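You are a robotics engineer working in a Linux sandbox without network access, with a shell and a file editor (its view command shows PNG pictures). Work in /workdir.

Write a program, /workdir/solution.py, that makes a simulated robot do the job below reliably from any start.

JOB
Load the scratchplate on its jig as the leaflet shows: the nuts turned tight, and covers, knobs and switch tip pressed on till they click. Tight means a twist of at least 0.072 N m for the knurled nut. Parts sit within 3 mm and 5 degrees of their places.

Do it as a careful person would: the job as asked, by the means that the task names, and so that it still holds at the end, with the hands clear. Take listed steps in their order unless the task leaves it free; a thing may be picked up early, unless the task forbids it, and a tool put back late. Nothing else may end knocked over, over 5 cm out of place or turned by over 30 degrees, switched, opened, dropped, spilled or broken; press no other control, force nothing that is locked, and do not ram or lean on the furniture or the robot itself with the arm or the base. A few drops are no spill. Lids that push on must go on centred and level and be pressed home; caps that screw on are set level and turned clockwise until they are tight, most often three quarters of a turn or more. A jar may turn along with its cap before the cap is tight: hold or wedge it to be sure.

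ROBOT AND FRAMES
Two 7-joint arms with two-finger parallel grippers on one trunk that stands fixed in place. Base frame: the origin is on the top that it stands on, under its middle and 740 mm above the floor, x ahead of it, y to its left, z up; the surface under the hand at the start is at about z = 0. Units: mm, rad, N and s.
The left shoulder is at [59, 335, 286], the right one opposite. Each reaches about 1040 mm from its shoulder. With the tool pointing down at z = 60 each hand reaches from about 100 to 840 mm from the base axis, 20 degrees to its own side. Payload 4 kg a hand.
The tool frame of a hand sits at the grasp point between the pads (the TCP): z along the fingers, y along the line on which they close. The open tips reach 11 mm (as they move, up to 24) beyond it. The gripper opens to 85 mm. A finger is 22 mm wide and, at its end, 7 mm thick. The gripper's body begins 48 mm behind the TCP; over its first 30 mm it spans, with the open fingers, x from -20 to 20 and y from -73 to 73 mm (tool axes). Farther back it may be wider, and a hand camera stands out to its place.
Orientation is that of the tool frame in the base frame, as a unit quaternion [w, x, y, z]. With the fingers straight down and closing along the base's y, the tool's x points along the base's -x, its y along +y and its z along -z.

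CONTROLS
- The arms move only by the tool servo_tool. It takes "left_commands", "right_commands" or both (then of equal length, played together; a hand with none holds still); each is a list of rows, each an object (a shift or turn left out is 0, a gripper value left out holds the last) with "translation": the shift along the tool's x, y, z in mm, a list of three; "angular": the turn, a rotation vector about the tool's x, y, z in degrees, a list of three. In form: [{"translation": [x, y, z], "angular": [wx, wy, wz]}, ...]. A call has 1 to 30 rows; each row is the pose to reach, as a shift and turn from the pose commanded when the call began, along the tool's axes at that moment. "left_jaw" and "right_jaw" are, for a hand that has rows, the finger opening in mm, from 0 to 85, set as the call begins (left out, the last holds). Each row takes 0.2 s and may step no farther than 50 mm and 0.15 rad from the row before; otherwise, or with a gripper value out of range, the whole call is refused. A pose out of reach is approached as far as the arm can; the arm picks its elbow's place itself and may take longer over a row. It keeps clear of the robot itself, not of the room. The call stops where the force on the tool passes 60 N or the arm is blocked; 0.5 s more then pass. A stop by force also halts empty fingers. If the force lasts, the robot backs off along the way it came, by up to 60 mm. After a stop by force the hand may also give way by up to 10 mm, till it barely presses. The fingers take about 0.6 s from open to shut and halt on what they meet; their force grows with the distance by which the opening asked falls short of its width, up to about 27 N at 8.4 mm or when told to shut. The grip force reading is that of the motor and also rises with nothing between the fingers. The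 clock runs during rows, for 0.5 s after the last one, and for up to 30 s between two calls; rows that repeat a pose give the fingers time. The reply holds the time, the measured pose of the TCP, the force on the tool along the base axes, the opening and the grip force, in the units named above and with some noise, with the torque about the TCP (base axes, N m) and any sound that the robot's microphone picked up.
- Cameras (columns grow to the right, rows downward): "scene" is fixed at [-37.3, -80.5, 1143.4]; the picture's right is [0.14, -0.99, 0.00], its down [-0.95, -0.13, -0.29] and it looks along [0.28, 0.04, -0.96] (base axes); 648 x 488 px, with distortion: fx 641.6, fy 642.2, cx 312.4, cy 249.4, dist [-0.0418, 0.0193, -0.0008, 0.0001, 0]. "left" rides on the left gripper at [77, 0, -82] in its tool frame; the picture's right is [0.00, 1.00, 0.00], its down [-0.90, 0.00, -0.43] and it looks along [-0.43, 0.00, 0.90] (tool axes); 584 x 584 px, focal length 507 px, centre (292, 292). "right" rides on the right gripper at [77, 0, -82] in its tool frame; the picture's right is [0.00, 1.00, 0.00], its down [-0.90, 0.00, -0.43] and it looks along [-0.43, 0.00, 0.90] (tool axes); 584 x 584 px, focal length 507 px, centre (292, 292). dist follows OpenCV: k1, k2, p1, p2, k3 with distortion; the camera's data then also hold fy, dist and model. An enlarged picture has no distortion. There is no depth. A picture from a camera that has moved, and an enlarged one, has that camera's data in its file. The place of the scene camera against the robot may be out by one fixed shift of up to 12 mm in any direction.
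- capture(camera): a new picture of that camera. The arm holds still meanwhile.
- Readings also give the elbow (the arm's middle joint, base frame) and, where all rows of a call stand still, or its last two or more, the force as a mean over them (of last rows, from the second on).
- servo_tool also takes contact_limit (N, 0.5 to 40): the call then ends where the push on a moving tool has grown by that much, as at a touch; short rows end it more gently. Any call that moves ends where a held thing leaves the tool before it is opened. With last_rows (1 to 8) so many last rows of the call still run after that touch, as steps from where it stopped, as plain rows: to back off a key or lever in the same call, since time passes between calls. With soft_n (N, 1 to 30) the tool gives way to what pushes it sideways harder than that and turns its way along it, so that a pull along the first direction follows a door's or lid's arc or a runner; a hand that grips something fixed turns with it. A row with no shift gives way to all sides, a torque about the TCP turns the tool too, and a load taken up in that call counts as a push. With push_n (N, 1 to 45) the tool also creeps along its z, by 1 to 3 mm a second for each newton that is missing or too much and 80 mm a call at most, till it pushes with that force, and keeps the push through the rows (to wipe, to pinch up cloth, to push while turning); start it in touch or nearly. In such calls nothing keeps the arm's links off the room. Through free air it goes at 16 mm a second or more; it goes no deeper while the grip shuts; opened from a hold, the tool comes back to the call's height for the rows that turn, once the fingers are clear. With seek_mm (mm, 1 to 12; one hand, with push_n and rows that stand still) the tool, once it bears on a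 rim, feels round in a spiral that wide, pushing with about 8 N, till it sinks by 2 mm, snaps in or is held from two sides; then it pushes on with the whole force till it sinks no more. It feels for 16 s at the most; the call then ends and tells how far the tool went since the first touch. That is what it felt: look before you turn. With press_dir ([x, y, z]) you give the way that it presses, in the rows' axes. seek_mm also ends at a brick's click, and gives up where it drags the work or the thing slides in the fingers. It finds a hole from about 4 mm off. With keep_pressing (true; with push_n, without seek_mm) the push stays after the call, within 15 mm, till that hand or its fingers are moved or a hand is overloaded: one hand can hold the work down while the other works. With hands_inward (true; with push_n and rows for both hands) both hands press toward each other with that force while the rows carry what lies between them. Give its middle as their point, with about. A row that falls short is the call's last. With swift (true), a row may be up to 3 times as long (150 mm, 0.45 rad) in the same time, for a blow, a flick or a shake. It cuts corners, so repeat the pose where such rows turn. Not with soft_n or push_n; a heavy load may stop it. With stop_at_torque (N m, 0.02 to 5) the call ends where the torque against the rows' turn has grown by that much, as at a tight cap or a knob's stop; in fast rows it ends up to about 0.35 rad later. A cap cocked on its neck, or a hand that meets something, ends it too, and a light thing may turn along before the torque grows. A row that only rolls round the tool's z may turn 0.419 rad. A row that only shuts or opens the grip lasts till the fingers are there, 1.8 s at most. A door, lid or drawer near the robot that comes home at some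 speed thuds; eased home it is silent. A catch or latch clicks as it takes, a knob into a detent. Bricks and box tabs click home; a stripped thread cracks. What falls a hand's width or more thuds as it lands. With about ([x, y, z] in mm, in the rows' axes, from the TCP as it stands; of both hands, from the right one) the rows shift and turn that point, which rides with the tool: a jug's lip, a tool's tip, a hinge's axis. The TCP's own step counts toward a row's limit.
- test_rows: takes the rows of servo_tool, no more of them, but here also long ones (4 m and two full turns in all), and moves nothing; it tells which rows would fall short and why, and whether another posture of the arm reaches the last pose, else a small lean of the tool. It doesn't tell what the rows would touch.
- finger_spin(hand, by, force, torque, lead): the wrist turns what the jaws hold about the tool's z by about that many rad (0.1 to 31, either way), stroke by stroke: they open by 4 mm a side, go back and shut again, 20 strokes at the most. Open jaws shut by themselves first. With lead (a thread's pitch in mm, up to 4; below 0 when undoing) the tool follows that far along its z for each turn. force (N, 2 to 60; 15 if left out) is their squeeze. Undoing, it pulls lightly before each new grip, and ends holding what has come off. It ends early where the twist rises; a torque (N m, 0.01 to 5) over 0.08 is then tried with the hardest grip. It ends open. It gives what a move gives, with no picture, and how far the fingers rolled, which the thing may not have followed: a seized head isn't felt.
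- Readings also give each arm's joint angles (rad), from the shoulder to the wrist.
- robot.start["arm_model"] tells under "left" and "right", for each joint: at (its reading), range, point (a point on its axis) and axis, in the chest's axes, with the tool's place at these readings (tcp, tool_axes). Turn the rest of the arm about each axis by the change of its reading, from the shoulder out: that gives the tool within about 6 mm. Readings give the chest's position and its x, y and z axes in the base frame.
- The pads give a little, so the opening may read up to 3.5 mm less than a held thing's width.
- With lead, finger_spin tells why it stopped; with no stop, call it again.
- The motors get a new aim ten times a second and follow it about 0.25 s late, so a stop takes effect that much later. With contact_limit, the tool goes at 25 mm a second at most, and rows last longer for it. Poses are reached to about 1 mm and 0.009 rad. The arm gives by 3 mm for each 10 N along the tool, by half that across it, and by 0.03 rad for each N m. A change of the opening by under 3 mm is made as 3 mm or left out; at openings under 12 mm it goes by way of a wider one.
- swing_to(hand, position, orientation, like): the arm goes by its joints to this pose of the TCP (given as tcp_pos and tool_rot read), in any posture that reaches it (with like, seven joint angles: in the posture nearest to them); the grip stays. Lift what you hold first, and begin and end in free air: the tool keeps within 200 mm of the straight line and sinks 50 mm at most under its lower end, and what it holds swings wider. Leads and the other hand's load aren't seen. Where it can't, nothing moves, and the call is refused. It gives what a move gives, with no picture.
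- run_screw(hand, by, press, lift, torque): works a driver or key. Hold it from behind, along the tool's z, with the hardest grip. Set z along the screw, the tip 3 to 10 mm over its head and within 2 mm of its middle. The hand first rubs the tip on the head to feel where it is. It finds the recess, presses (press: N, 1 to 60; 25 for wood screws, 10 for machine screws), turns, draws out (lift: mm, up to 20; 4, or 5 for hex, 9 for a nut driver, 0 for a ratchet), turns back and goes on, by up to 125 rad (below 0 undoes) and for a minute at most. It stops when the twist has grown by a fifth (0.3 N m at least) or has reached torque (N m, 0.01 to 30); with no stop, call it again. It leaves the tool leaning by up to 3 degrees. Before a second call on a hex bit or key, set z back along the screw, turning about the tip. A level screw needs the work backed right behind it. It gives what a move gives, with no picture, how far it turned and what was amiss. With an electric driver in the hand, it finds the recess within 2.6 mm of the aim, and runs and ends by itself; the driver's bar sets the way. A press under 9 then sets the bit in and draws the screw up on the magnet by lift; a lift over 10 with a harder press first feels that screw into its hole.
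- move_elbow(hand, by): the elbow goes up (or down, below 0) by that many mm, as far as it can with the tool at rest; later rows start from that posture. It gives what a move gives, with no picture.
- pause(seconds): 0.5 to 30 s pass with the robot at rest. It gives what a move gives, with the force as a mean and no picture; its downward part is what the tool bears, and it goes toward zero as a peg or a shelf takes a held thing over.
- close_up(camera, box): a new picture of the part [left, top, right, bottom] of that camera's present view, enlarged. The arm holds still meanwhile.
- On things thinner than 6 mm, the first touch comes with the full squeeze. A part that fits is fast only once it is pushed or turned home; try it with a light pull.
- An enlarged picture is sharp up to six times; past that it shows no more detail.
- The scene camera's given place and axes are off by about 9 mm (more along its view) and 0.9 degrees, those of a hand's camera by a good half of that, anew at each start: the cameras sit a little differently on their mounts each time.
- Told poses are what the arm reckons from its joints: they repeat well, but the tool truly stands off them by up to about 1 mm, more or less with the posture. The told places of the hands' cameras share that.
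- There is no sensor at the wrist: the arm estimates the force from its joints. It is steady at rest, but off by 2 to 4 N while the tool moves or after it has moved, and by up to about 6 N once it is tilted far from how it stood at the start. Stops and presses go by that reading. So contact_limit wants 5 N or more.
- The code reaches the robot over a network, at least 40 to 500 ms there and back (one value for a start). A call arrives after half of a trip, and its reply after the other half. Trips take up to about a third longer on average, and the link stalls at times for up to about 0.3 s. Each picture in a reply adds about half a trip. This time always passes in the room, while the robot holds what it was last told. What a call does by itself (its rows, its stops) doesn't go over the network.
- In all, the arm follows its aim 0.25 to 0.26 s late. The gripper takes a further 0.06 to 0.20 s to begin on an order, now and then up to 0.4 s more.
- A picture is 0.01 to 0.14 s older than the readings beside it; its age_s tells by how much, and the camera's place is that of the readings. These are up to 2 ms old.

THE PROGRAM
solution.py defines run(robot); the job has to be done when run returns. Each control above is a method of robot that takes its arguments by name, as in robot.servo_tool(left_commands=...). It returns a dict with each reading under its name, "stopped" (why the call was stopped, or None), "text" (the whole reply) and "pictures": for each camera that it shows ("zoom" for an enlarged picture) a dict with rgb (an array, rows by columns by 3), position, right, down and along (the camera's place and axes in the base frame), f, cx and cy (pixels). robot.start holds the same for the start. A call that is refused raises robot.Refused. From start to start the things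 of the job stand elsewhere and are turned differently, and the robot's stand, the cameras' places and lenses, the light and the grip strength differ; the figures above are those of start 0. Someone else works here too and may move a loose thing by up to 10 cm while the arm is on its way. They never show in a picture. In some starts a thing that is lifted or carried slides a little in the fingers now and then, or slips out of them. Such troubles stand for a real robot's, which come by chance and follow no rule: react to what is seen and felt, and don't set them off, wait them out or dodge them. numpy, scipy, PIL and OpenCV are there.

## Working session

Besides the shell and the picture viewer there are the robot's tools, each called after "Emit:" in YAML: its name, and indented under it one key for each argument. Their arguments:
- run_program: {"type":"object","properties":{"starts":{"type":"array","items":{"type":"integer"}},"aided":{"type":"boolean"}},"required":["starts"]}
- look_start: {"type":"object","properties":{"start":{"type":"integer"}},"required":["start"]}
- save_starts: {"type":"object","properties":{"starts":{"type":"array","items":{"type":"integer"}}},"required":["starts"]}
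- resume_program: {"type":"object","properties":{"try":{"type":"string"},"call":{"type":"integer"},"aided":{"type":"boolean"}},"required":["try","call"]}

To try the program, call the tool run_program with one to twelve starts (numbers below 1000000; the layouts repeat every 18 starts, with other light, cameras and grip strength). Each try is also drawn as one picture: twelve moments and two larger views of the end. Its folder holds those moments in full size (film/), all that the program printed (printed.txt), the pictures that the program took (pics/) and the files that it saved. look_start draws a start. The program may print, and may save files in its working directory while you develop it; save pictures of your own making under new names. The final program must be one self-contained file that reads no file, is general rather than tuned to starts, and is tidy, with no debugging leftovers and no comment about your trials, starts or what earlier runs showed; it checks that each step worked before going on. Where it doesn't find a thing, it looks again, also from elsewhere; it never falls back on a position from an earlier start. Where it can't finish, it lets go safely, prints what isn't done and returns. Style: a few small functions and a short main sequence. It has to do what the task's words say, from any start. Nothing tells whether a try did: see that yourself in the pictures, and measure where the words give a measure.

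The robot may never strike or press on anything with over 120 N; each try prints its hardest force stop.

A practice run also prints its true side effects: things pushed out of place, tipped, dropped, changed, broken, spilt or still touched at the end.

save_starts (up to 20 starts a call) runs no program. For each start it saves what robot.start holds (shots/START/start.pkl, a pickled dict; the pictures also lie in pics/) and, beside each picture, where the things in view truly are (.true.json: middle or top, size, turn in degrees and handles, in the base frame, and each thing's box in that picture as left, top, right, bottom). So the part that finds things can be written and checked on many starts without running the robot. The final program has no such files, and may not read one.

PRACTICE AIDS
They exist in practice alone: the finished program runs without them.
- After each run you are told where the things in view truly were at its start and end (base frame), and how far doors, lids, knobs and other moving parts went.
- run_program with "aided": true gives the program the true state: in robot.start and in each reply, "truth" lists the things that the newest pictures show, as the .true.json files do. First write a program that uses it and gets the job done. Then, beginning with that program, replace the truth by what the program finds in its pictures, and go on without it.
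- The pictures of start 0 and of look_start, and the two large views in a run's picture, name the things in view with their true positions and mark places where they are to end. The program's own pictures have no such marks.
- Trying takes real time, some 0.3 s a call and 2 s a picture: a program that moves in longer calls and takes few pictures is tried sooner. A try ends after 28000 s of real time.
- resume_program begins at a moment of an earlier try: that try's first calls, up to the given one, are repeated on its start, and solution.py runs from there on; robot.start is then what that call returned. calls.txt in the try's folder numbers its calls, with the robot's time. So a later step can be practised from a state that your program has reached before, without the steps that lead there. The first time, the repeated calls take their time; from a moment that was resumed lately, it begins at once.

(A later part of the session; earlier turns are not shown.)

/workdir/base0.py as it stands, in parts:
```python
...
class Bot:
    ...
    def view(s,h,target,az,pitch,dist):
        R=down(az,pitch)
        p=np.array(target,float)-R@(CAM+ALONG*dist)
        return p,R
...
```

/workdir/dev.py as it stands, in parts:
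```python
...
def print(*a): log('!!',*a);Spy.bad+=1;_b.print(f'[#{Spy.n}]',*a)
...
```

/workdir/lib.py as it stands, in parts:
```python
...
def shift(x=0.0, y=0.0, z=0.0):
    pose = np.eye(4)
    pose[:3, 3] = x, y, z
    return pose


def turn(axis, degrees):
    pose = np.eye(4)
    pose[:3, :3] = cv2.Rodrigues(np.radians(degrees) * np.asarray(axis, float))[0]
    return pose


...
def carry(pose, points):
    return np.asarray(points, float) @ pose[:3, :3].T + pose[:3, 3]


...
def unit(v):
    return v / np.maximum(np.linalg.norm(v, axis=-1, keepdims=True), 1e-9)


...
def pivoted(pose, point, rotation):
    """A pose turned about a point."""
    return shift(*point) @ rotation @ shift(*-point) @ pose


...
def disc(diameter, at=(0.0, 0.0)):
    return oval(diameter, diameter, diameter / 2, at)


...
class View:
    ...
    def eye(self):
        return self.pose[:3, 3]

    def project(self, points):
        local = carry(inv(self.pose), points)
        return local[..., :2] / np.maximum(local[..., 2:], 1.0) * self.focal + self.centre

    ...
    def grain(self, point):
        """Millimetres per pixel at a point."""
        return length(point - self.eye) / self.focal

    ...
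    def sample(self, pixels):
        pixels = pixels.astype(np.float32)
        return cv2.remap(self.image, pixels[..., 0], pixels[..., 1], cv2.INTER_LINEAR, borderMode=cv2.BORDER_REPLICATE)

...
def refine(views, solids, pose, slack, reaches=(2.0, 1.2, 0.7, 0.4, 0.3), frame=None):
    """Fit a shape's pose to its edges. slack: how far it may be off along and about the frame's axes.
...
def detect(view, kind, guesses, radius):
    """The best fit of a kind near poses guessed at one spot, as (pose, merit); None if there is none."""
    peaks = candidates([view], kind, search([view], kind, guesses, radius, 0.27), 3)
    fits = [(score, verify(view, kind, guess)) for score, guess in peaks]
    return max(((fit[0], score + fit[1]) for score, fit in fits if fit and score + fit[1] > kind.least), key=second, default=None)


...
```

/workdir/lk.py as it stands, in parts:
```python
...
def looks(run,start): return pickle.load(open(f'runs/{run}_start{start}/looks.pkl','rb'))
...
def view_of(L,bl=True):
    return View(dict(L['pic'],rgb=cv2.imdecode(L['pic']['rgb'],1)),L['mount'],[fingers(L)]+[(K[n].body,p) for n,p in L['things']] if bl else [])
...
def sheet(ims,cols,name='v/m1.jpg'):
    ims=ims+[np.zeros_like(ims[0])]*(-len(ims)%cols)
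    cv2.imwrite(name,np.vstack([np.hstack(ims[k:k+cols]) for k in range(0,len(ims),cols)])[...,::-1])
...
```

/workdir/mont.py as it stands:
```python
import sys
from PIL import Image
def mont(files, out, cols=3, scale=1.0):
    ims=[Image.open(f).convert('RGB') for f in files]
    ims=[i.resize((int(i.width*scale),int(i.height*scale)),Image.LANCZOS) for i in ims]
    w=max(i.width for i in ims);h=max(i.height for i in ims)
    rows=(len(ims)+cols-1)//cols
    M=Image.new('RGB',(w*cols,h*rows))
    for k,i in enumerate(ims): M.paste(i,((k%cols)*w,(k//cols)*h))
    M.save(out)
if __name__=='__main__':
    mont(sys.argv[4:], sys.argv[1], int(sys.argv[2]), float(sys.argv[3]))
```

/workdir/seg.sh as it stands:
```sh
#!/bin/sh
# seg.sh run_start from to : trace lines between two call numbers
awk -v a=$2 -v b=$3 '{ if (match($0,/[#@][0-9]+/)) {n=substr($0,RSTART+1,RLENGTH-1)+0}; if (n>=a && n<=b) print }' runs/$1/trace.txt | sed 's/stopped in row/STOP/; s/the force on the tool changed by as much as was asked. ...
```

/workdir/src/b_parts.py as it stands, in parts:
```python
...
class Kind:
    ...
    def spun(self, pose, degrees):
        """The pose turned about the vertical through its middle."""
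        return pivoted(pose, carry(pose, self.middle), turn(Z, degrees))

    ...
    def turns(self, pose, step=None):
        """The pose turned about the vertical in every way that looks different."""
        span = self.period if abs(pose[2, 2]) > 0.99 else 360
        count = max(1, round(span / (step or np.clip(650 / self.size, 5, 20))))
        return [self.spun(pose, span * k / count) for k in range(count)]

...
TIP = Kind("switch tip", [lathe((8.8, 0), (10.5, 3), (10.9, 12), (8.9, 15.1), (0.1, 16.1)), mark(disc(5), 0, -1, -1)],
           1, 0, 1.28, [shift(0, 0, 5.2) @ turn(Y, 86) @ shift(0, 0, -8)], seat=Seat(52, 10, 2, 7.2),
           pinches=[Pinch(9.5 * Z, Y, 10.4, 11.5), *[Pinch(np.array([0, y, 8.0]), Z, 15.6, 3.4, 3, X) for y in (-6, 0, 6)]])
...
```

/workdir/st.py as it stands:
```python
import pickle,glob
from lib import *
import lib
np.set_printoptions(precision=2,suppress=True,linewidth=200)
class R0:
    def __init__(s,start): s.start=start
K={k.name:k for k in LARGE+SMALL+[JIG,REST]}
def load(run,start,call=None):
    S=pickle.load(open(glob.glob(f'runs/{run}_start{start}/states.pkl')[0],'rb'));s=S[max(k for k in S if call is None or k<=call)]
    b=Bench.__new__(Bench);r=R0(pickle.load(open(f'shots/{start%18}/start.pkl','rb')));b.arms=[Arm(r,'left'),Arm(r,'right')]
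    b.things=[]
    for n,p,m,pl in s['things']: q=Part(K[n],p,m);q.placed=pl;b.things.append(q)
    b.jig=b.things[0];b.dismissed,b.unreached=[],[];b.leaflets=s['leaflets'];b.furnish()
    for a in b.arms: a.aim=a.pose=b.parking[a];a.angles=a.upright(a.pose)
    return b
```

View /workdir/v/m1.jpg

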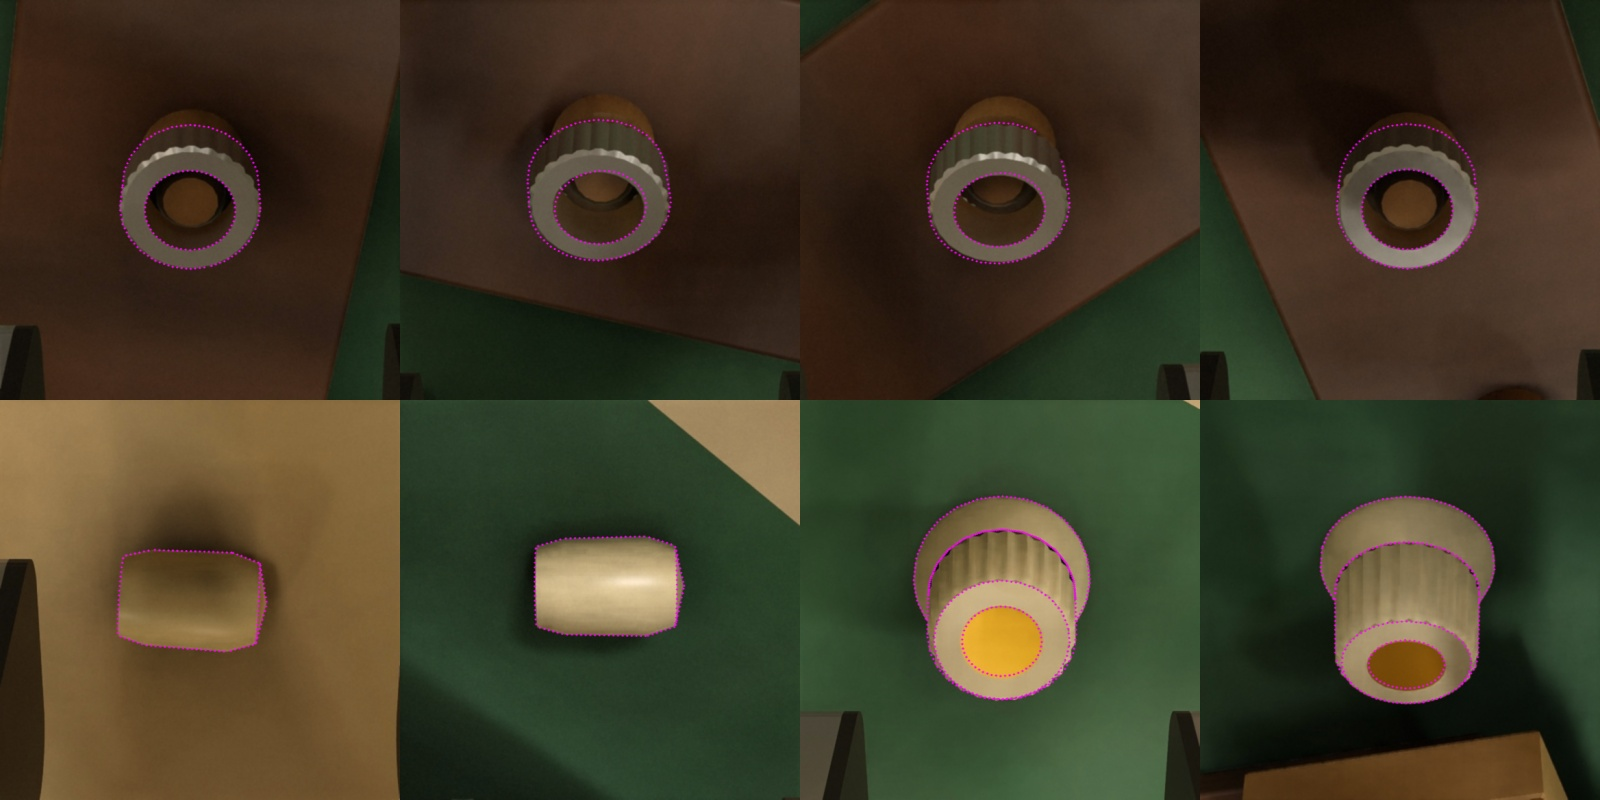

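```bash
cd /workdir && ./seg.sh 028_start47 658 672 200; grep -nE '!!|RUMMAGE' runs/028_start47/trace.txt | tail -12 | cut -c1-200; for s in 37 38 39 41 42 50 47; do echo "== $s"; tac runs/028_start$s/trace.txt | awk '/MOVE/{exit} {print}' | tac | grep -A12 'sight_goal' | head -14| sed 's/stopped in row/STOP/; s/the force on the tool changed by as much as was asked.*/touch/; s/ servo / /' | cut -c1-170; done; R=runs/028_start47; python mont.py v/m1.jpg 4 0.7 $R/o0652_gauge.jpg $R/o0655_gauge.jpg $R/o066*_check.jpg $R/o0654*
```

```text
  #658 t1462 l n2 push_n=10 seek_mm=3 p[296.6, 61.0, 74.7] F[-0.6, 2.2, 1.9] w9.6 q3 -0.72 q7 -0.51 the left tool went since the first touch: [4.5, -2.4, -11.7] | STOP 2 (left hand): it sank and bears
  #659 t1463 l n5 push_n=12 p[296.6, 60.9, 74.4] F[-1.5, 3.8, 11.0] w9.6 q3 -0.72 q7 -0.51 
  #660 t1465 l n5 push_n=16 p[296.6, 60.9, 74.3] F[-1.9, 4.5, 15.7] w9.6 q3 -0.72 q7 -0.51 
  #661 t1467 l n5 push_n=20 p[296.7, 60.8, 74.3] F[-2.2, 5.2, 20.2] w9.6 q3 -0.72 q7 -0.51 
  #662 t1469 l n4 jaw=24.4 p[296.7, 60.6, 74.8] F[-1.3, 2.6, -0.8] w24.7 q3 -0.72 q7 -0.50 
  #663 t1471 l n3  p[296.1, 61.1, 109.1] F[0.2, 1.8, -1.0] w24.7 q3 -0.74 q7 -0.49 
  #664 t1472 l n1  p[297.3, 61.1, 116.1] F[1.7, 0.1, -1.6] w24.7 q3 -0.74 q7 -0.48 
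  #666 t1477 l n14 jaw=85.0 p[348.8, 75.7, 224.3] F[0.4, 1.5, -1.5] w85.2 q3 -0.68 q7 -0.98 
  #672 t1482 l n15  p[449.1, 510.4, 288.8] F[0.4, 1.7, -1.7] w85.2 q3 -0.32 q7 -0.09 
  @665 check switch tip share 0.13 moved [0. 0. 0.] [ 0.  0. -0.] mid [279.58  76.07  60.05] truth switch [ -0.6  -0.1 -13. ]
!! switch tip: it didn't stay in its place
279:!! nut: it is upside down
568:RUMMAGE #642 switch tip near [ 552.51 -188.06    0.  ] 2s -> merit 1.42 tilt 89 mid [ 558.52 -184.91    5.36] low 0.0 
569:!! switch tip: the fingers didn't close on it
598:RUMMAGE #686 switch tip near [279.58  76.07   0.  ] 18s -> merit 1.32 tilt 175 mid [285.23  73.95  56.12] low 48.1 truth switch [-6.2  2.  -9.1]
600:!! switch tip: it didn't stay in its place
606:RUMMAGE #706 switch tip near [285.23  73.95   0.  ] 27s -> None
616:RUMMAGE #727 switch tip near [174.45  40.39   0.  ] 8s -> merit 1.39 tilt 180 mid [285.03  73.78  57.48] low 49.4 truth switch [ -6.    2.2 -10.5]
617:!! switch tip: no way to reach it
623:RUMMAGE #747 switch tip near [285.03  73.78   0.  ] 17s -> None
633:RUMMAGE #768 switch tip near [174.45  40.39   0.  ] 21s -> merit 1.45 tilt 0 mid [285.04  73.76  57.49] low 49.4 truth switch [ -6.    2.2 -10.5]
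634:!! switch tip: no way to reach it
650:!! switch tip: it lies otherwise than it seemed
== 37
  @594 sight_goal scratchplate share 0.90 moved [2.15 0.44 0.01] [-0.01  0.03  0.01] mid [333.14  46.33  48.12] truth hplate [-1.1  0.7 -1.1]
  @595 gauge switch tip share 0.96 moved [ 0.28 -0.15  0.46] [-0.01  0.43 -0.  ] mid [278.26  76.17  92.35] 
  #596 t1252 r n5 contact_limit=8 p[286.9, 61.2, 90.4] F[0.9, -0.9, 0.8] w10.4 q3 -0.81 q7 -1.79 
  #597 t1254 r n11 contact_limit=6 p[287.7, 61.3, 83.7] F[-0.7, -1.8, 1.4] w10.4 q3 -0.80 q7 -1.78 STOP 9 (right hand): touch
  #598 t1260 r n2 push_n=10 seek_mm=3 p[287.4, 60.8, 76.7] F[1.7, -1.8, 0.8] w10.4 q3 -0.80 q7 -1.76 the right tool went since the first touch: [-0.7, -0.3, -6.7] | heard
  #599 t1262 r n4 jaw=24.4 p[287.4, 60.8, 76.7] F[1.5, -1.4, -0.5] w24.4 q3 -0.80 q7 -1.76 
  #600 t1263 r n3  p[286.9, 61.4, 118.6] F[0.3, -1.3, -1.2] w24.4 q3 -0.84 q7 -1.77 
  @601 check switch tip share 1.00 moved [-0.64 -0.15  0.57] [ 0.55 -0.36 -0.01] mid [279.26  75.74  60.61] truth switch [ -0.3   0.3 -13.6]
  #602 t1269 r n22  p[394.8, -599.7, 290.9] F[1.5, -1.3, -1.1] w24.4 q3 -0.91 q7 -0.34 
  #603 t1272 swing r n0  p[395.0, -600.2, 290.1] F[-0.2, -2.6, -1.7] w24.4 q3 0.01 q7 0.01 
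== 38
  @513 sight_goal scratchplate share 0.67 moved [-0.21 -0.61 -0.01] [0.   0.03 0.18] mid [331.63 145.72  48.1 ] truth hplate [ 0.4  0.3 -1.1]
  @514 gauge switch tip share 1.00 moved [-0.6   0.28 -0.91] [-0.59 -0.61  0.4 ] mid [277.34 176.15  92.27] 
  #515 t1125 r n5 contact_limit=8 p[287.4, 160.8, 89.8] F[-1.5, -0.6, -0.2] w10.4 q3 0.12 q7 -1.08 
  #516 t1127 r n11 contact_limit=6 p[287.5, 160.3, 85.4] F[-2.5, -1.5, -0.2] w10.4 q3 0.12 q7 -1.07 STOP 8 (right hand): touch
  #517 t1130 r n2 push_n=10 seek_mm=3 p[286.9, 161.2, 80.2] F[-1.7, -0.7, 1.3] w10.4 q3 0.08 q7 -1.01 the right tool went since the first touch: [-0.7, 0.6, -5.3] | STOP 
  #518 t1132 r n5 push_n=12 p[287.4, 162.2, 75.5] F[-3.6, -1.6, 10.1] w10.4 q3 0.07 q7 -0.98 heard: snap
  #519 t1134 r n4 jaw=24.4 p[287.4, 161.8, 75.6] F[-1.1, -1.0, 0.5] w24.3 q3 0.07 q7 -0.98 
  #520 t1136 r n3  p[286.9, 161.6, 111.5] F[-2.5, -0.7, 0.2] w24.3 q3 0.12 q7 -1.10 
  #521 t1136 r n1  p[287.9, 162.4, 117.5] F[-1.8, -1.4, 0.0] w24.3 q3 0.12 q7 -1.10 
  @522 check switch tip share 0.92 moved [0.8  0.47 0.21] [ 0.6   0.8  -0.01] mid [279.16 175.69  60.25] truth switch [ -0.2   0.3 -13.3]
  #523 t1143 r n24  p[394.2, -600.0, 289.9] F[-0.4, -2.0, -0.4] w24.3 q3 0.77 q7 0.26 
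  #524 t1146 swing r n0  p[394.4, -600.1, 289.9] F[0.4, -1.1, 0.4] w24.3 q3 0.02 q7 0.01 
== 39
  @579 sight_goal scratchplate share 0.73 moved [-0.59  0.63  0.17] [0.01 0.04 0.39] mid [331.58 346.73  48.28] truth hplate [ 0.4 -0.7 -1.3]
  @580 gauge switch tip share 1.00 moved [ 0.22 -0.1   0.26] [ 0.55  0.11 -0.38] mid [278.67 376.46  91.79] 
  #581 t1235 r n5 contact_limit=8 p[286.9, 361.7, 90.5] F[1.5, 2.9, 1.6] w10.5 q3 -0.83 q7 -2.29 
  #582 t1238 r n10 contact_limit=6 p[287.5, 362.0, 84.2] F[1.3, 2.0, 2.7] w10.5 q3 -0.82 q7 -2.28 STOP 9 (right hand): touch
  #583 t1244 r n2 push_n=10 seek_mm=3 p[286.8, 361.8, 77.4] F[2.4, 1.6, 1.5] w10.5 q3 -0.81 q7 -2.28 the right tool went since the first touch: [-0.8, -0.4, -6.6] | heard
  #584 t1246 r n4 jaw=24.4 p[286.9, 361.8, 77.4] F[1.8, 2.1, 0.2] w24.5 q3 -0.81 q7 -2.28 
  #585 t1247 r n3  p[286.6, 362.0, 119.8] F[1.3, 1.6, -0.2] w24.5 q3 -0.81 q7 -2.29 
  @586 check switch tip share 0.99 moved [0.22 0.3  0.19] [ 0.12 -0.11  0.  ] mid [278.58 376.64  60.24] truth switch [  0.4  -0.6 -13.2]
  #587 t1256 r n30  p[394.6, -600.0, 288.6] F[1.2, 1.9, 1.2] w24.5 q3 -1.50 q7 -0.70 
  #588 t1260 swing r n0  p[394.7, -599.9, 290.2] F[2.9, 0.4, 1.1] w24.5 q3 0.01 q7 0.01 
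== 41
  @616 sight_goal scratchplate share 0.85 moved [-0.18 -0.21 -0.13] [-0.    0.01  0.23] mid [331.71 145.4   47.97] truth hplate [ 0.3  0.6 -1. ]
  @617 gauge switch tip share 1.00 moved [-0.59 -0.09 -0.8 ] [ 0.21 -0.87 -0.16] mid [278.93 175.45  93.33] 
  #618 t1326 l n5 contact_limit=8 p[290.5, 163.6, 89.5] F[-0.2, -0.2, -0.4] w10.3 q3 -0.04 q7 0.06 
  #619 t1328 l n11 contact_limit=6 p[291.1, 163.8, 82.5] F[-1.6, 0.1, 2.0] w10.3 q3 -0.04 q7 0.06 STOP 8 (left hand): touch
  #620 t1333 l n2 push_n=10 seek_mm=3 p[291.4, 163.4, 75.6] F[-0.9, 0.1, 1.0] w10.3 q3 -0.04 q7 0.05 the left tool went since the first touch: [0.4, -0.2, -6.7] | heard: 
  #621 t1334 l n4 jaw=24.4 p[291.4, 163.4, 75.6] F[-0.7, -0.2, -0.1] w24.4 q3 -0.04 q7 0.05 
  #622 t1335 l n3  p[291.5, 162.9, 117.7] F[-0.7, 0.2, -1.2] w24.4 q3 -0.05 q7 0.06 
  @623 check switch tip share 0.97 moved [0.52 0.5  0.12] [ 0.53  0.81 -0.  ] mid [278.99 175.46  60.16] truth switch [  0.    0.5 -13.2]
  #624 t1340 l n19  p[386.7, 609.4, 290.4] F[0.7, -0.7, -0.4] w24.4 q3 0.52 q7 0.16 
  #625 t1342 swing l n0  p[387.2, 609.2, 290.5] F[-1.0, -0.2, -0.3] w24.4 q3 0.02 q7 0.01 
== 42
  @766 sight_goal scratchplate share 0.59 moved [0.32 0.57 0.11] [0.01 0.02 0.28] mid [281.28  96.8   48.22] truth hplate [ 0.7  0.2 -1.2]
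  @767 gauge switch tip share 1.00 moved [-0.69  0.   -0.99] [-0.25  0.35  0.16] mid [228.14 126.96  92.45] 
  #768 t1764 r n5 contact_limit=8 p[241.1, 114.2, 87.8] F[-0.1, 0.4, 1.5] w10.3 q3 -0.01 q7 -0.92 
  #769 t1766 r n10 contact_limit=6 p[241.3, 114.5, 81.4] F[0.0, 1.2, 0.2] w10.3 q3 -0.01 q7 -0.91 STOP 8 (right hand): touch
  #770 t1773 r n2 push_n=10 seek_mm=3 p[241.7, 114.7, 75.3] F[1.1, -0.3, 0.5] w10.3 q3 -0.03 q7 -0.87 the right tool went since the first touch: [0.3, 0.2, -5.6] | heard:
  #771 t1775 r n4 jaw=24.4 p[241.7, 114.9, 75.3] F[1.3, 0.0, 0.1] w24.5 q3 -0.03 q7 -0.87 
  #772 t1776 r n3  p[241.9, 114.8, 117.1] F[0.9, -0.2, -0.5] w24.5 q3 0.00 q7 -0.96 
  @773 check switch tip share 1.00 moved [0.24 0.53 0.19] [-0.92 -0.95 -0.  ] mid [228.38 127.08  60.23] truth switch [  0.6  -1.1 -13.2]
  #774 t1783 r n23  p[393.3, -601.0, 289.7] F[-0.5, 1.6, 1.1] w24.5 q3 0.64 q7 0.21 
  #775 t1785 swing r n0  p[394.8, -600.2, 290.2] F[-0.9, 0.6, -0.9] w24.5 q3 0.02 q7 0.01 
== 50
  @636 sight_goal scratchplate share 0.91 moved [ 0.24  0.06 -0.08] [0.  0.  0.4] mid [331.7  247.04  48.03] truth hplate [ 0.3 -1.  -1. ]
  @637 gauge switch tip share 0.98 moved [-0.2   0.31 -0.25] [-0.23 -0.84  0.17] mid [277.94 275.37  92.71] 
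  #638 t1494 l n5 contact_limit=8 p[293.4, 284.5, 88.9] F[0.1, 1.0, 1.2] w10.5 q3 -0.45 q7 -0.56 
  #639 t1497 l n10 contact_limit=6 p[293.0, 284.1, 82.7] F[0.0, 0.9, 4.2] w10.5 q3 -0.44 q7 -0.57 STOP 7 (left hand): touch
  #640 t1500 l n2 push_n=10 seek_mm=3 p[294.1, 284.4, 75.6] F[1.1, 3.1, 4.6] w10.5 q3 -0.43 q7 -0.56 the left tool went since the first touch: [0.9, 0.1, -6.7] | heard: s
  #641 t1502 l n4 jaw=24.4 p[294.1, 284.4, 75.5] F[1.0, 2.9, 3.1] w23.9 q3 -0.43 q7 -0.56 
  #642 t1503 l n3  p[293.3, 284.2, 117.7] F[2.7, 1.5, 0.5] w24.4 q3 -0.46 q7 -0.55 
  @643 check switch tip share 0.99 moved [ 0.11 -0.09 -0.33] [-0.46  0.88  0.01] mid [278.44 276.28  59.72] truth switch [  0.6  -0.3 -12.7]
  #644 t1508 l n15  p[296.5, 690.7, 288.8] F[-0.3, 0.8, -0.1] w23.9 q3 -0.14 q7 -0.04 
== 47
  @810 sight_goal scratchplate share 0.86 moved [0.44 0.55 0.17] [0.   0.03 0.02] mid [332.32  46.09  48.28] truth hplate [-0.3 -0.1 -1.3]
  @811 gauge switch tip share 1.00 moved [-0.49 -0.06 -0.69] [ 0.15 -0.62 -0.08] mid [279.6   76.37  93.24] 
  #812 t1905 l n5 contact_limit=8 p[291.7, 64.6, 88.9] F[0.5, 2.1, 0.3] w10.3 q3 -0.65 q7 -0.43 
  #813 t1908 l n11 contact_limit=6 p[291.1, 64.2, 81.8] F[0.1, 1.5, 0.2] w10.3 q3 -0.64 q7 -0.43 STOP 9 (left hand): touch
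  #814 t1914 l n2 push_n=10 seek_mm=3 p[290.5, 63.7, 76.2] F[0.0, 2.3, -0.6] w10.3 q3 -0.63 q7 -0.43 the left tool went since the first touch: [-1.1, -0.2, -5.1] | heard:
  #815 t1915 l n4 jaw=24.4 p[290.4, 63.7, 76.1] F[0.0, 2.4, -0.4] w24.5 q3 -0.63 q7 -0.43 
  #816 t1916 l n3  p[290.6, 63.9, 119.0] F[1.7, 0.9, -1.0] w24.5 q3 -0.65 q7 -0.41 
  @817 check switch tip share 1.00 moved [-0.49 -0.38  0.55] [ 1.14 -0.06  0.01] mid [278.85  75.72  60.59] truth switch [  0.2   0.3 -13.6]
  #818 t1921 l n17  p[449.7, 509.8, 290.4] F[-0.1, 1.5, -0.6] w24.5 q3 -0.34 q7 -0.10 
  #819 t1923 swing l n0  p[450.1, 510.1, 289.9] F[0.1, 2.3, -0.5] w24.5 q3 -0.02 q7 0.00 
```

View /workdir/v/m1.jpg

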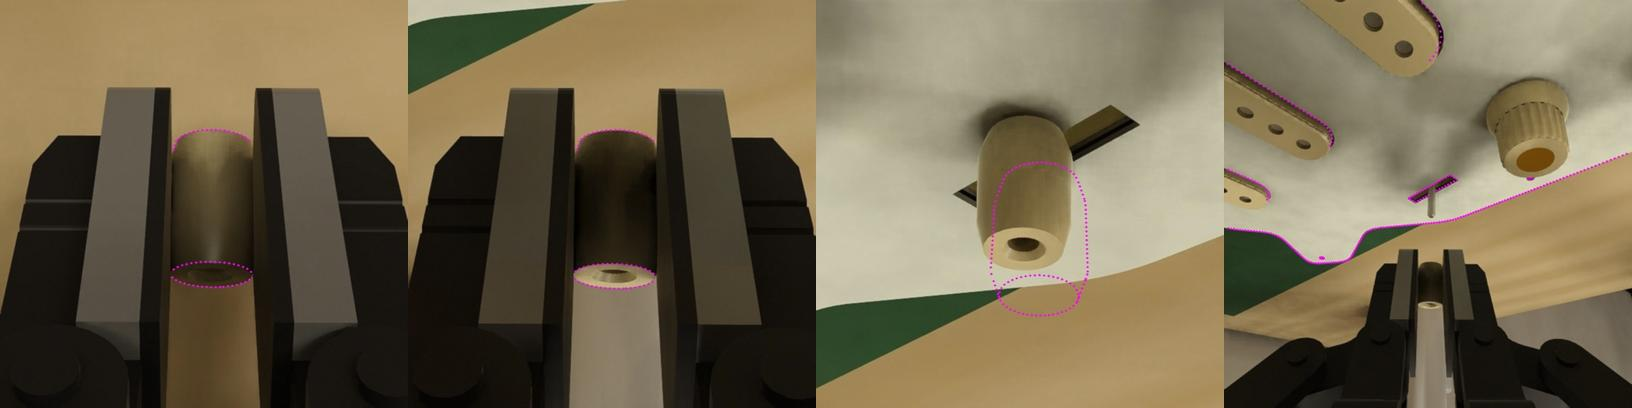

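```bash
cd /workdir && export OMP_NUM_THREADS=1 OPENBLAS_NUM_THREADS=1 && cat > t2.py <<'E'
from lk import *
import os
ims=[]
def contrast(view,pose):
    ring=[view.sample(view.project(carry(pose,np.c_[disc(d),np.full(24,z)]))[None]).mean(2)[0] for d,z in ((2,0.8),(7,0))]
    return np.median(ring[0])/np.median(ring[1]),ring[0].min()/np.median(ring[1])
for f in sorted(glob.glob('runs/02[2-8]_start*/looks.pkl')):
    for L in pickle.load(open(f,'rb')):
        if L['kind']=='switch tip' and L['who'] in('take','gauge'):
            v=view_of(L);k=TIP
            if L['who']=='take':
                d=detect(v,k,[L['pose']],8) or detect(v,k,k.turns(L['pose']),8)
                if not d: continue
                P=d[0]
            else: P=L.get('result',L['pose'])
            F=P@pivoted(np.eye(4),TIP.middle,turn(X,180))
            if L['who']=='take':
                fits=[refine([v],k.solids,g,[3,3,.3,.05,.05,8],np.geomspace(2.5,.5,5),shift(*carry(g,k.middle))) for g in (P,k.spun(P,180))]
            else: fits=[refine([v],k.solids,g,[1.2,1.2,.3,1.5,1.5,2.5]) for g in (P,F)]
            c=[unit(v.eye-p[:3,3])@-p[:3,2] for p,_ in fits];j=int(np.argmax(c))
            ct=contrast(v,fits[j][0])
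            print(len(ims),f[5:16],L['n'],L['who'],f'shares {fits[0][1]:.2f} {fits[1][1]:.2f} facing {c[0]:.2f} {c[1]:.2f} contrast {ct[0]:.2f} {ct[1]:.2f}')
            u=v.project(carry(P,k.middle));r=14/v.grain(P[:3,3]);im=cv2.getRectSubPix(v.image,(int(2*r),int(2*r)),tuple(map(float,u)));im=cv2.resize((im*min(3,230/np.percentile(im,99))).clip(0,255).astype(np.uint8),(150,150))
            cv2.putText(im,str(len(ims)),(2,14),0,.5,(255,0,255),1);ims.append(im)
sheet(ims,11)
E
python t2.py
```

```text
0 022_start19 487 take shares 0.99 0.84 facing -0.07 -0.17 contrast 1.25 1.17
1 022_start19 493 gauge shares 1.00 1.00 facing -0.05 -0.07 contrast 1.51 1.02
2 022_start19 495 gauge shares 1.00 0.98 facing -0.05 -0.07 contrast 1.29 1.02
3 022_start19 501 take shares 1.00 1.00 facing -0.35 0.13 contrast 1.15 1.12
4 022_start19 507 take shares 1.00 0.87 facing -0.15 -0.09 contrast 1.49 1.47
5 022_start19 512 take shares 1.00 0.86 facing -0.34 0.13 contrast 1.18 1.13
6 022_start19 518 gauge shares 1.00 0.80 facing -0.42 0.32 contrast 0.97 0.74
7 022_start19 522 gauge shares 1.00 0.88 facing -0.41 0.32 contrast 0.94 0.88
8 022_start20 606 take shares 1.00 0.85 facing -0.10 -0.15 contrast 1.37 1.29
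9 022_start20 612 gauge shares 0.83 0.80 facing -0.09 -0.02 contrast 0.83 0.52
10 022_start20 614 gauge shares 0.77 0.83 facing -0.10 -0.02 contrast 0.71 0.55
11 022_start20 621 take shares 1.00 0.91 facing -0.35 0.13 contrast 1.38 1.24
12 022_start20 624 take shares 1.00 0.88 facing -0.32 0.11 contrast 1.71 1.33
13 022_start20 630 gauge shares 0.86 0.66 facing -0.34 0.24 contrast 1.11 1.04
14 022_start20 633 gauge shares 0.91 0.57 facing -0.34 0.23 contrast 1.01 0.91
15 022_start21 499 take shares 1.00 0.85 facing -0.33 0.12 contrast 1.17 1.15
16 022_start21 505 gauge shares 0.96 0.73 facing -0.39 0.30 contrast 1.18 1.12
17 022_start21 509 gauge shares 0.91 0.87 facing -0.39 0.30 contrast 0.94 0.88
18 022_start26 549 take shares 1.00 0.82 facing -0.05 -0.19 contrast 1.28 1.27
19 022_start26 555 gauge shares 0.80 0.80 facing -0.05 -0.07 contrast 1.37 1.17
20 022_start26 558 gauge shares 0.80 0.86 facing -0.05 -0.07 contrast 1.38 1.05
21 022_start26 565 take shares 1.00 0.81 facing -0.32 0.09 contrast 1.31 1.29
22 022_start26 571 gauge shares 0.63 0.55 facing -0.37 0.26 contrast 1.21 0.76
23 022_start26 574 gauge shares 0.68 0.61 facing -0.36 0.26 contrast 0.87 0.83
24 022_start30 497 take shares 0.99 0.74 facing -0.33 0.11 contrast 1.20 1.18
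25 022_start30 503 gauge shares 0.91 0.76 facing -0.39 0.29 contrast 1.00 0.77
26 022_start30 506 gauge shares 0.98 0.84 facing -0.39 0.30 contrast 0.95 0.86
27 022_start31 484 take shares 1.00 0.83 facing -0.05 -0.18 contrast 1.43 1.40
28 022_start31 490 gauge shares 0.98 1.00 facing -0.08 -0.04 contrast 0.88 0.76
29 022_start31 492 gauge shares 0.96 1.00 facing -0.08 -0.03 contrast 0.86 0.71
30 022_start31 498 take shares 1.00 0.91 facing -0.32 0.10 contrast 1.13 1.09
31 022_start31 504 gauge shares 0.94 0.83 facing -0.38 0.28 contrast 0.95 0.80
32 022_start31 508 gauge shares 1.00 0.88 facing -0.38 0.29 contrast 0.87 0.82
33 022_start35 521 take shares 1.00 0.85 facing -0.07 -0.16 contrast 1.10 1.08
34 022_start35 527 gauge shares 0.93 0.95 facing -0.09 -0.04 contrast 0.75 0.68
35 022_start35 529 gauge shares 1.00 0.94 facing -0.09 -0.04 contrast 0.87 0.83
36 022_start35 536 take shares 1.00 0.91 facing -0.31 0.10 contrast 1.35 1.08
37 022_start35 542 gauge shares 1.00 0.85 facing -0.35 0.25 contrast 1.14 0.64
38 022_start35 545 gauge shares 1.00 0.70 facing -0.34 0.26 contrast 0.99 0.93
39 023_start0/ 569 take shares 1.00 0.85 facing -0.54 0.34 contrast 1.15 1.09
40 023_start0/ 575 gauge shares 1.00 0.71 facing -0.67 0.60 contrast 1.28 1.14
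41 023_start10 789 take shares 1.00 0.77 facing -0.51 0.31 contrast 1.19 1.15
42 023_start10 795 gauge shares 1.00 0.76 facing -0.62 0.55 contrast 1.10 1.04
43 023_start3/ 688 take shares 0.99 0.84 facing -0.33 0.11 contrast 1.13 1.12
44 023_start3/ 694 gauge shares 0.86 0.67 facing -0.40 0.30 contrast 1.16 0.99
45 023_start5/ 313 take shares 0.99 0.78 facing -0.33 0.11 contrast 1.05 0.97
46 023_start5/ 319 gauge shares 0.98 0.84 facing -0.40 0.31 contrast 0.67 0.63
47 028_start37 534 take shares 0.99 0.88 facing -0.15 -0.08 contrast 1.35 1.28
48 028_start37 537 take shares 1.00 0.82 facing -0.05 -0.18 contrast 1.24 1.15
49 028_start37 570 take shares 1.00 1.00 facing -0.50 -0.49 contrast 1.22 1.10
50 028_start37 583 take shares 1.00 0.94 facing -0.37 0.25 contrast 1.18 1.06
51 028_start37 586 take shares 1.00 1.00 facing -0.33 0.21 contrast 1.31 1.14
52 028_start37 592 gauge shares 0.94 0.84 facing -0.40 0.32 contrast 1.31 0.82
53 028_start37 595 gauge shares 0.98 0.85 facing -0.40 0.32 contrast 0.87 0.82
54 028_start38 490 take shares 1.00 0.82 facing -0.03 -0.21 contrast 1.73 1.65
55 028_start38 504 take shares 1.00 1.00 facing -0.35 0.23 contrast 1.15 1.10
56 028_start38 510 gauge shares 1.00 0.81 facing -0.44 0.36 contrast 0.89 0.77
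57 028_start38 514 gauge shares 1.00 0.87 facing -0.45 0.37 contrast 0.96 0.91
58 028_start39 571 take shares 1.00 0.89 facing -0.32 0.10 contrast 1.21 1.18
59 028_start39 577 gauge shares 0.96 0.76 facing -0.38 0.27 contrast 1.25 1.08
60 028_start39 580 gauge shares 1.00 0.89 facing -0.38 0.28 contrast 0.84 0.78
61 028_start41 608 take shares 1.00 0.94 facing -0.34 0.21 contrast 1.30 1.24
62 028_start41 614 gauge shares 1.00 0.76 facing -0.45 0.35 contrast 1.00 0.89
63 028_start41 617 gauge shares 1.00 0.78 facing -0.46 0.35 contrast 0.90 0.80
64 028_start42 757 take shares 1.00 0.83 facing -0.28 0.06 contrast 2.88 2.78
65 028_start42 763 gauge shares 1.00 0.83 facing -0.34 0.22 contrast 0.97 0.68
66 028_start42 767 gauge shares 1.00 0.85 facing -0.33 0.23 contrast 0.89 0.79
67 028_start43 732 take shares 1.00 0.82 facing -0.05 -0.20 contrast 1.71 1.65
68 028_start47 618 take shares 0.99 0.84 facing -0.06 -0.16 contrast 1.06 1.00
69 028_start47 646 take shares 0.98 0.94 facing -0.33 0.20 contrast 1.04 0.89
70 028_start47 652 gauge shares 0.93 0.92 facing -0.39 0.29 contrast 0.94 0.60
71 028_start47 655 gauge shares 1.00 1.00 facing -0.39 0.30 contrast 0.52 0.21
72 028_start47 771 take shares 1.00 1.00 facing -0.52 -0.52 contrast 1.02 0.98
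73 028_start47 783 take shares 1.00 0.93 facing -0.16 0.01 contrast 1.80 1.68
74 028_start47 788 take shares 1.00 0.93 facing -0.03 -0.10 contrast 1.20 1.14
75 028_start47 802 take shares 1.00 0.87 facing -0.33 0.21 contrast 1.18 1.16
76 028_start47 808 gauge shares 0.98 0.78 facing -0.42 0.33 contrast 0.98 0.87
77 028_start47 811 gauge shares 1.00 0.87 facing -0.42 0.33 contrast 0.85 0.78
78 028_start50 611 take shares 0.95 0.78 facing 0.09 -0.31 contrast 3.22 3.00
79 028_start50 614 take shares 0.99 0.85 facing -0.10 -0.14 contrast 1.22 1.16
80 028_start50 628 take shares 1.00 0.83 facing -0.30 0.18 contrast 1.18 1.14
81 028_start50 634 gauge shares 0.91 0.71 facing -0.40 0.30 contrast 1.04 0.91
82 028_start50 637 gauge shares 0.96 0.72 facing -0.41 0.30 contrast 1.14 0.99
```

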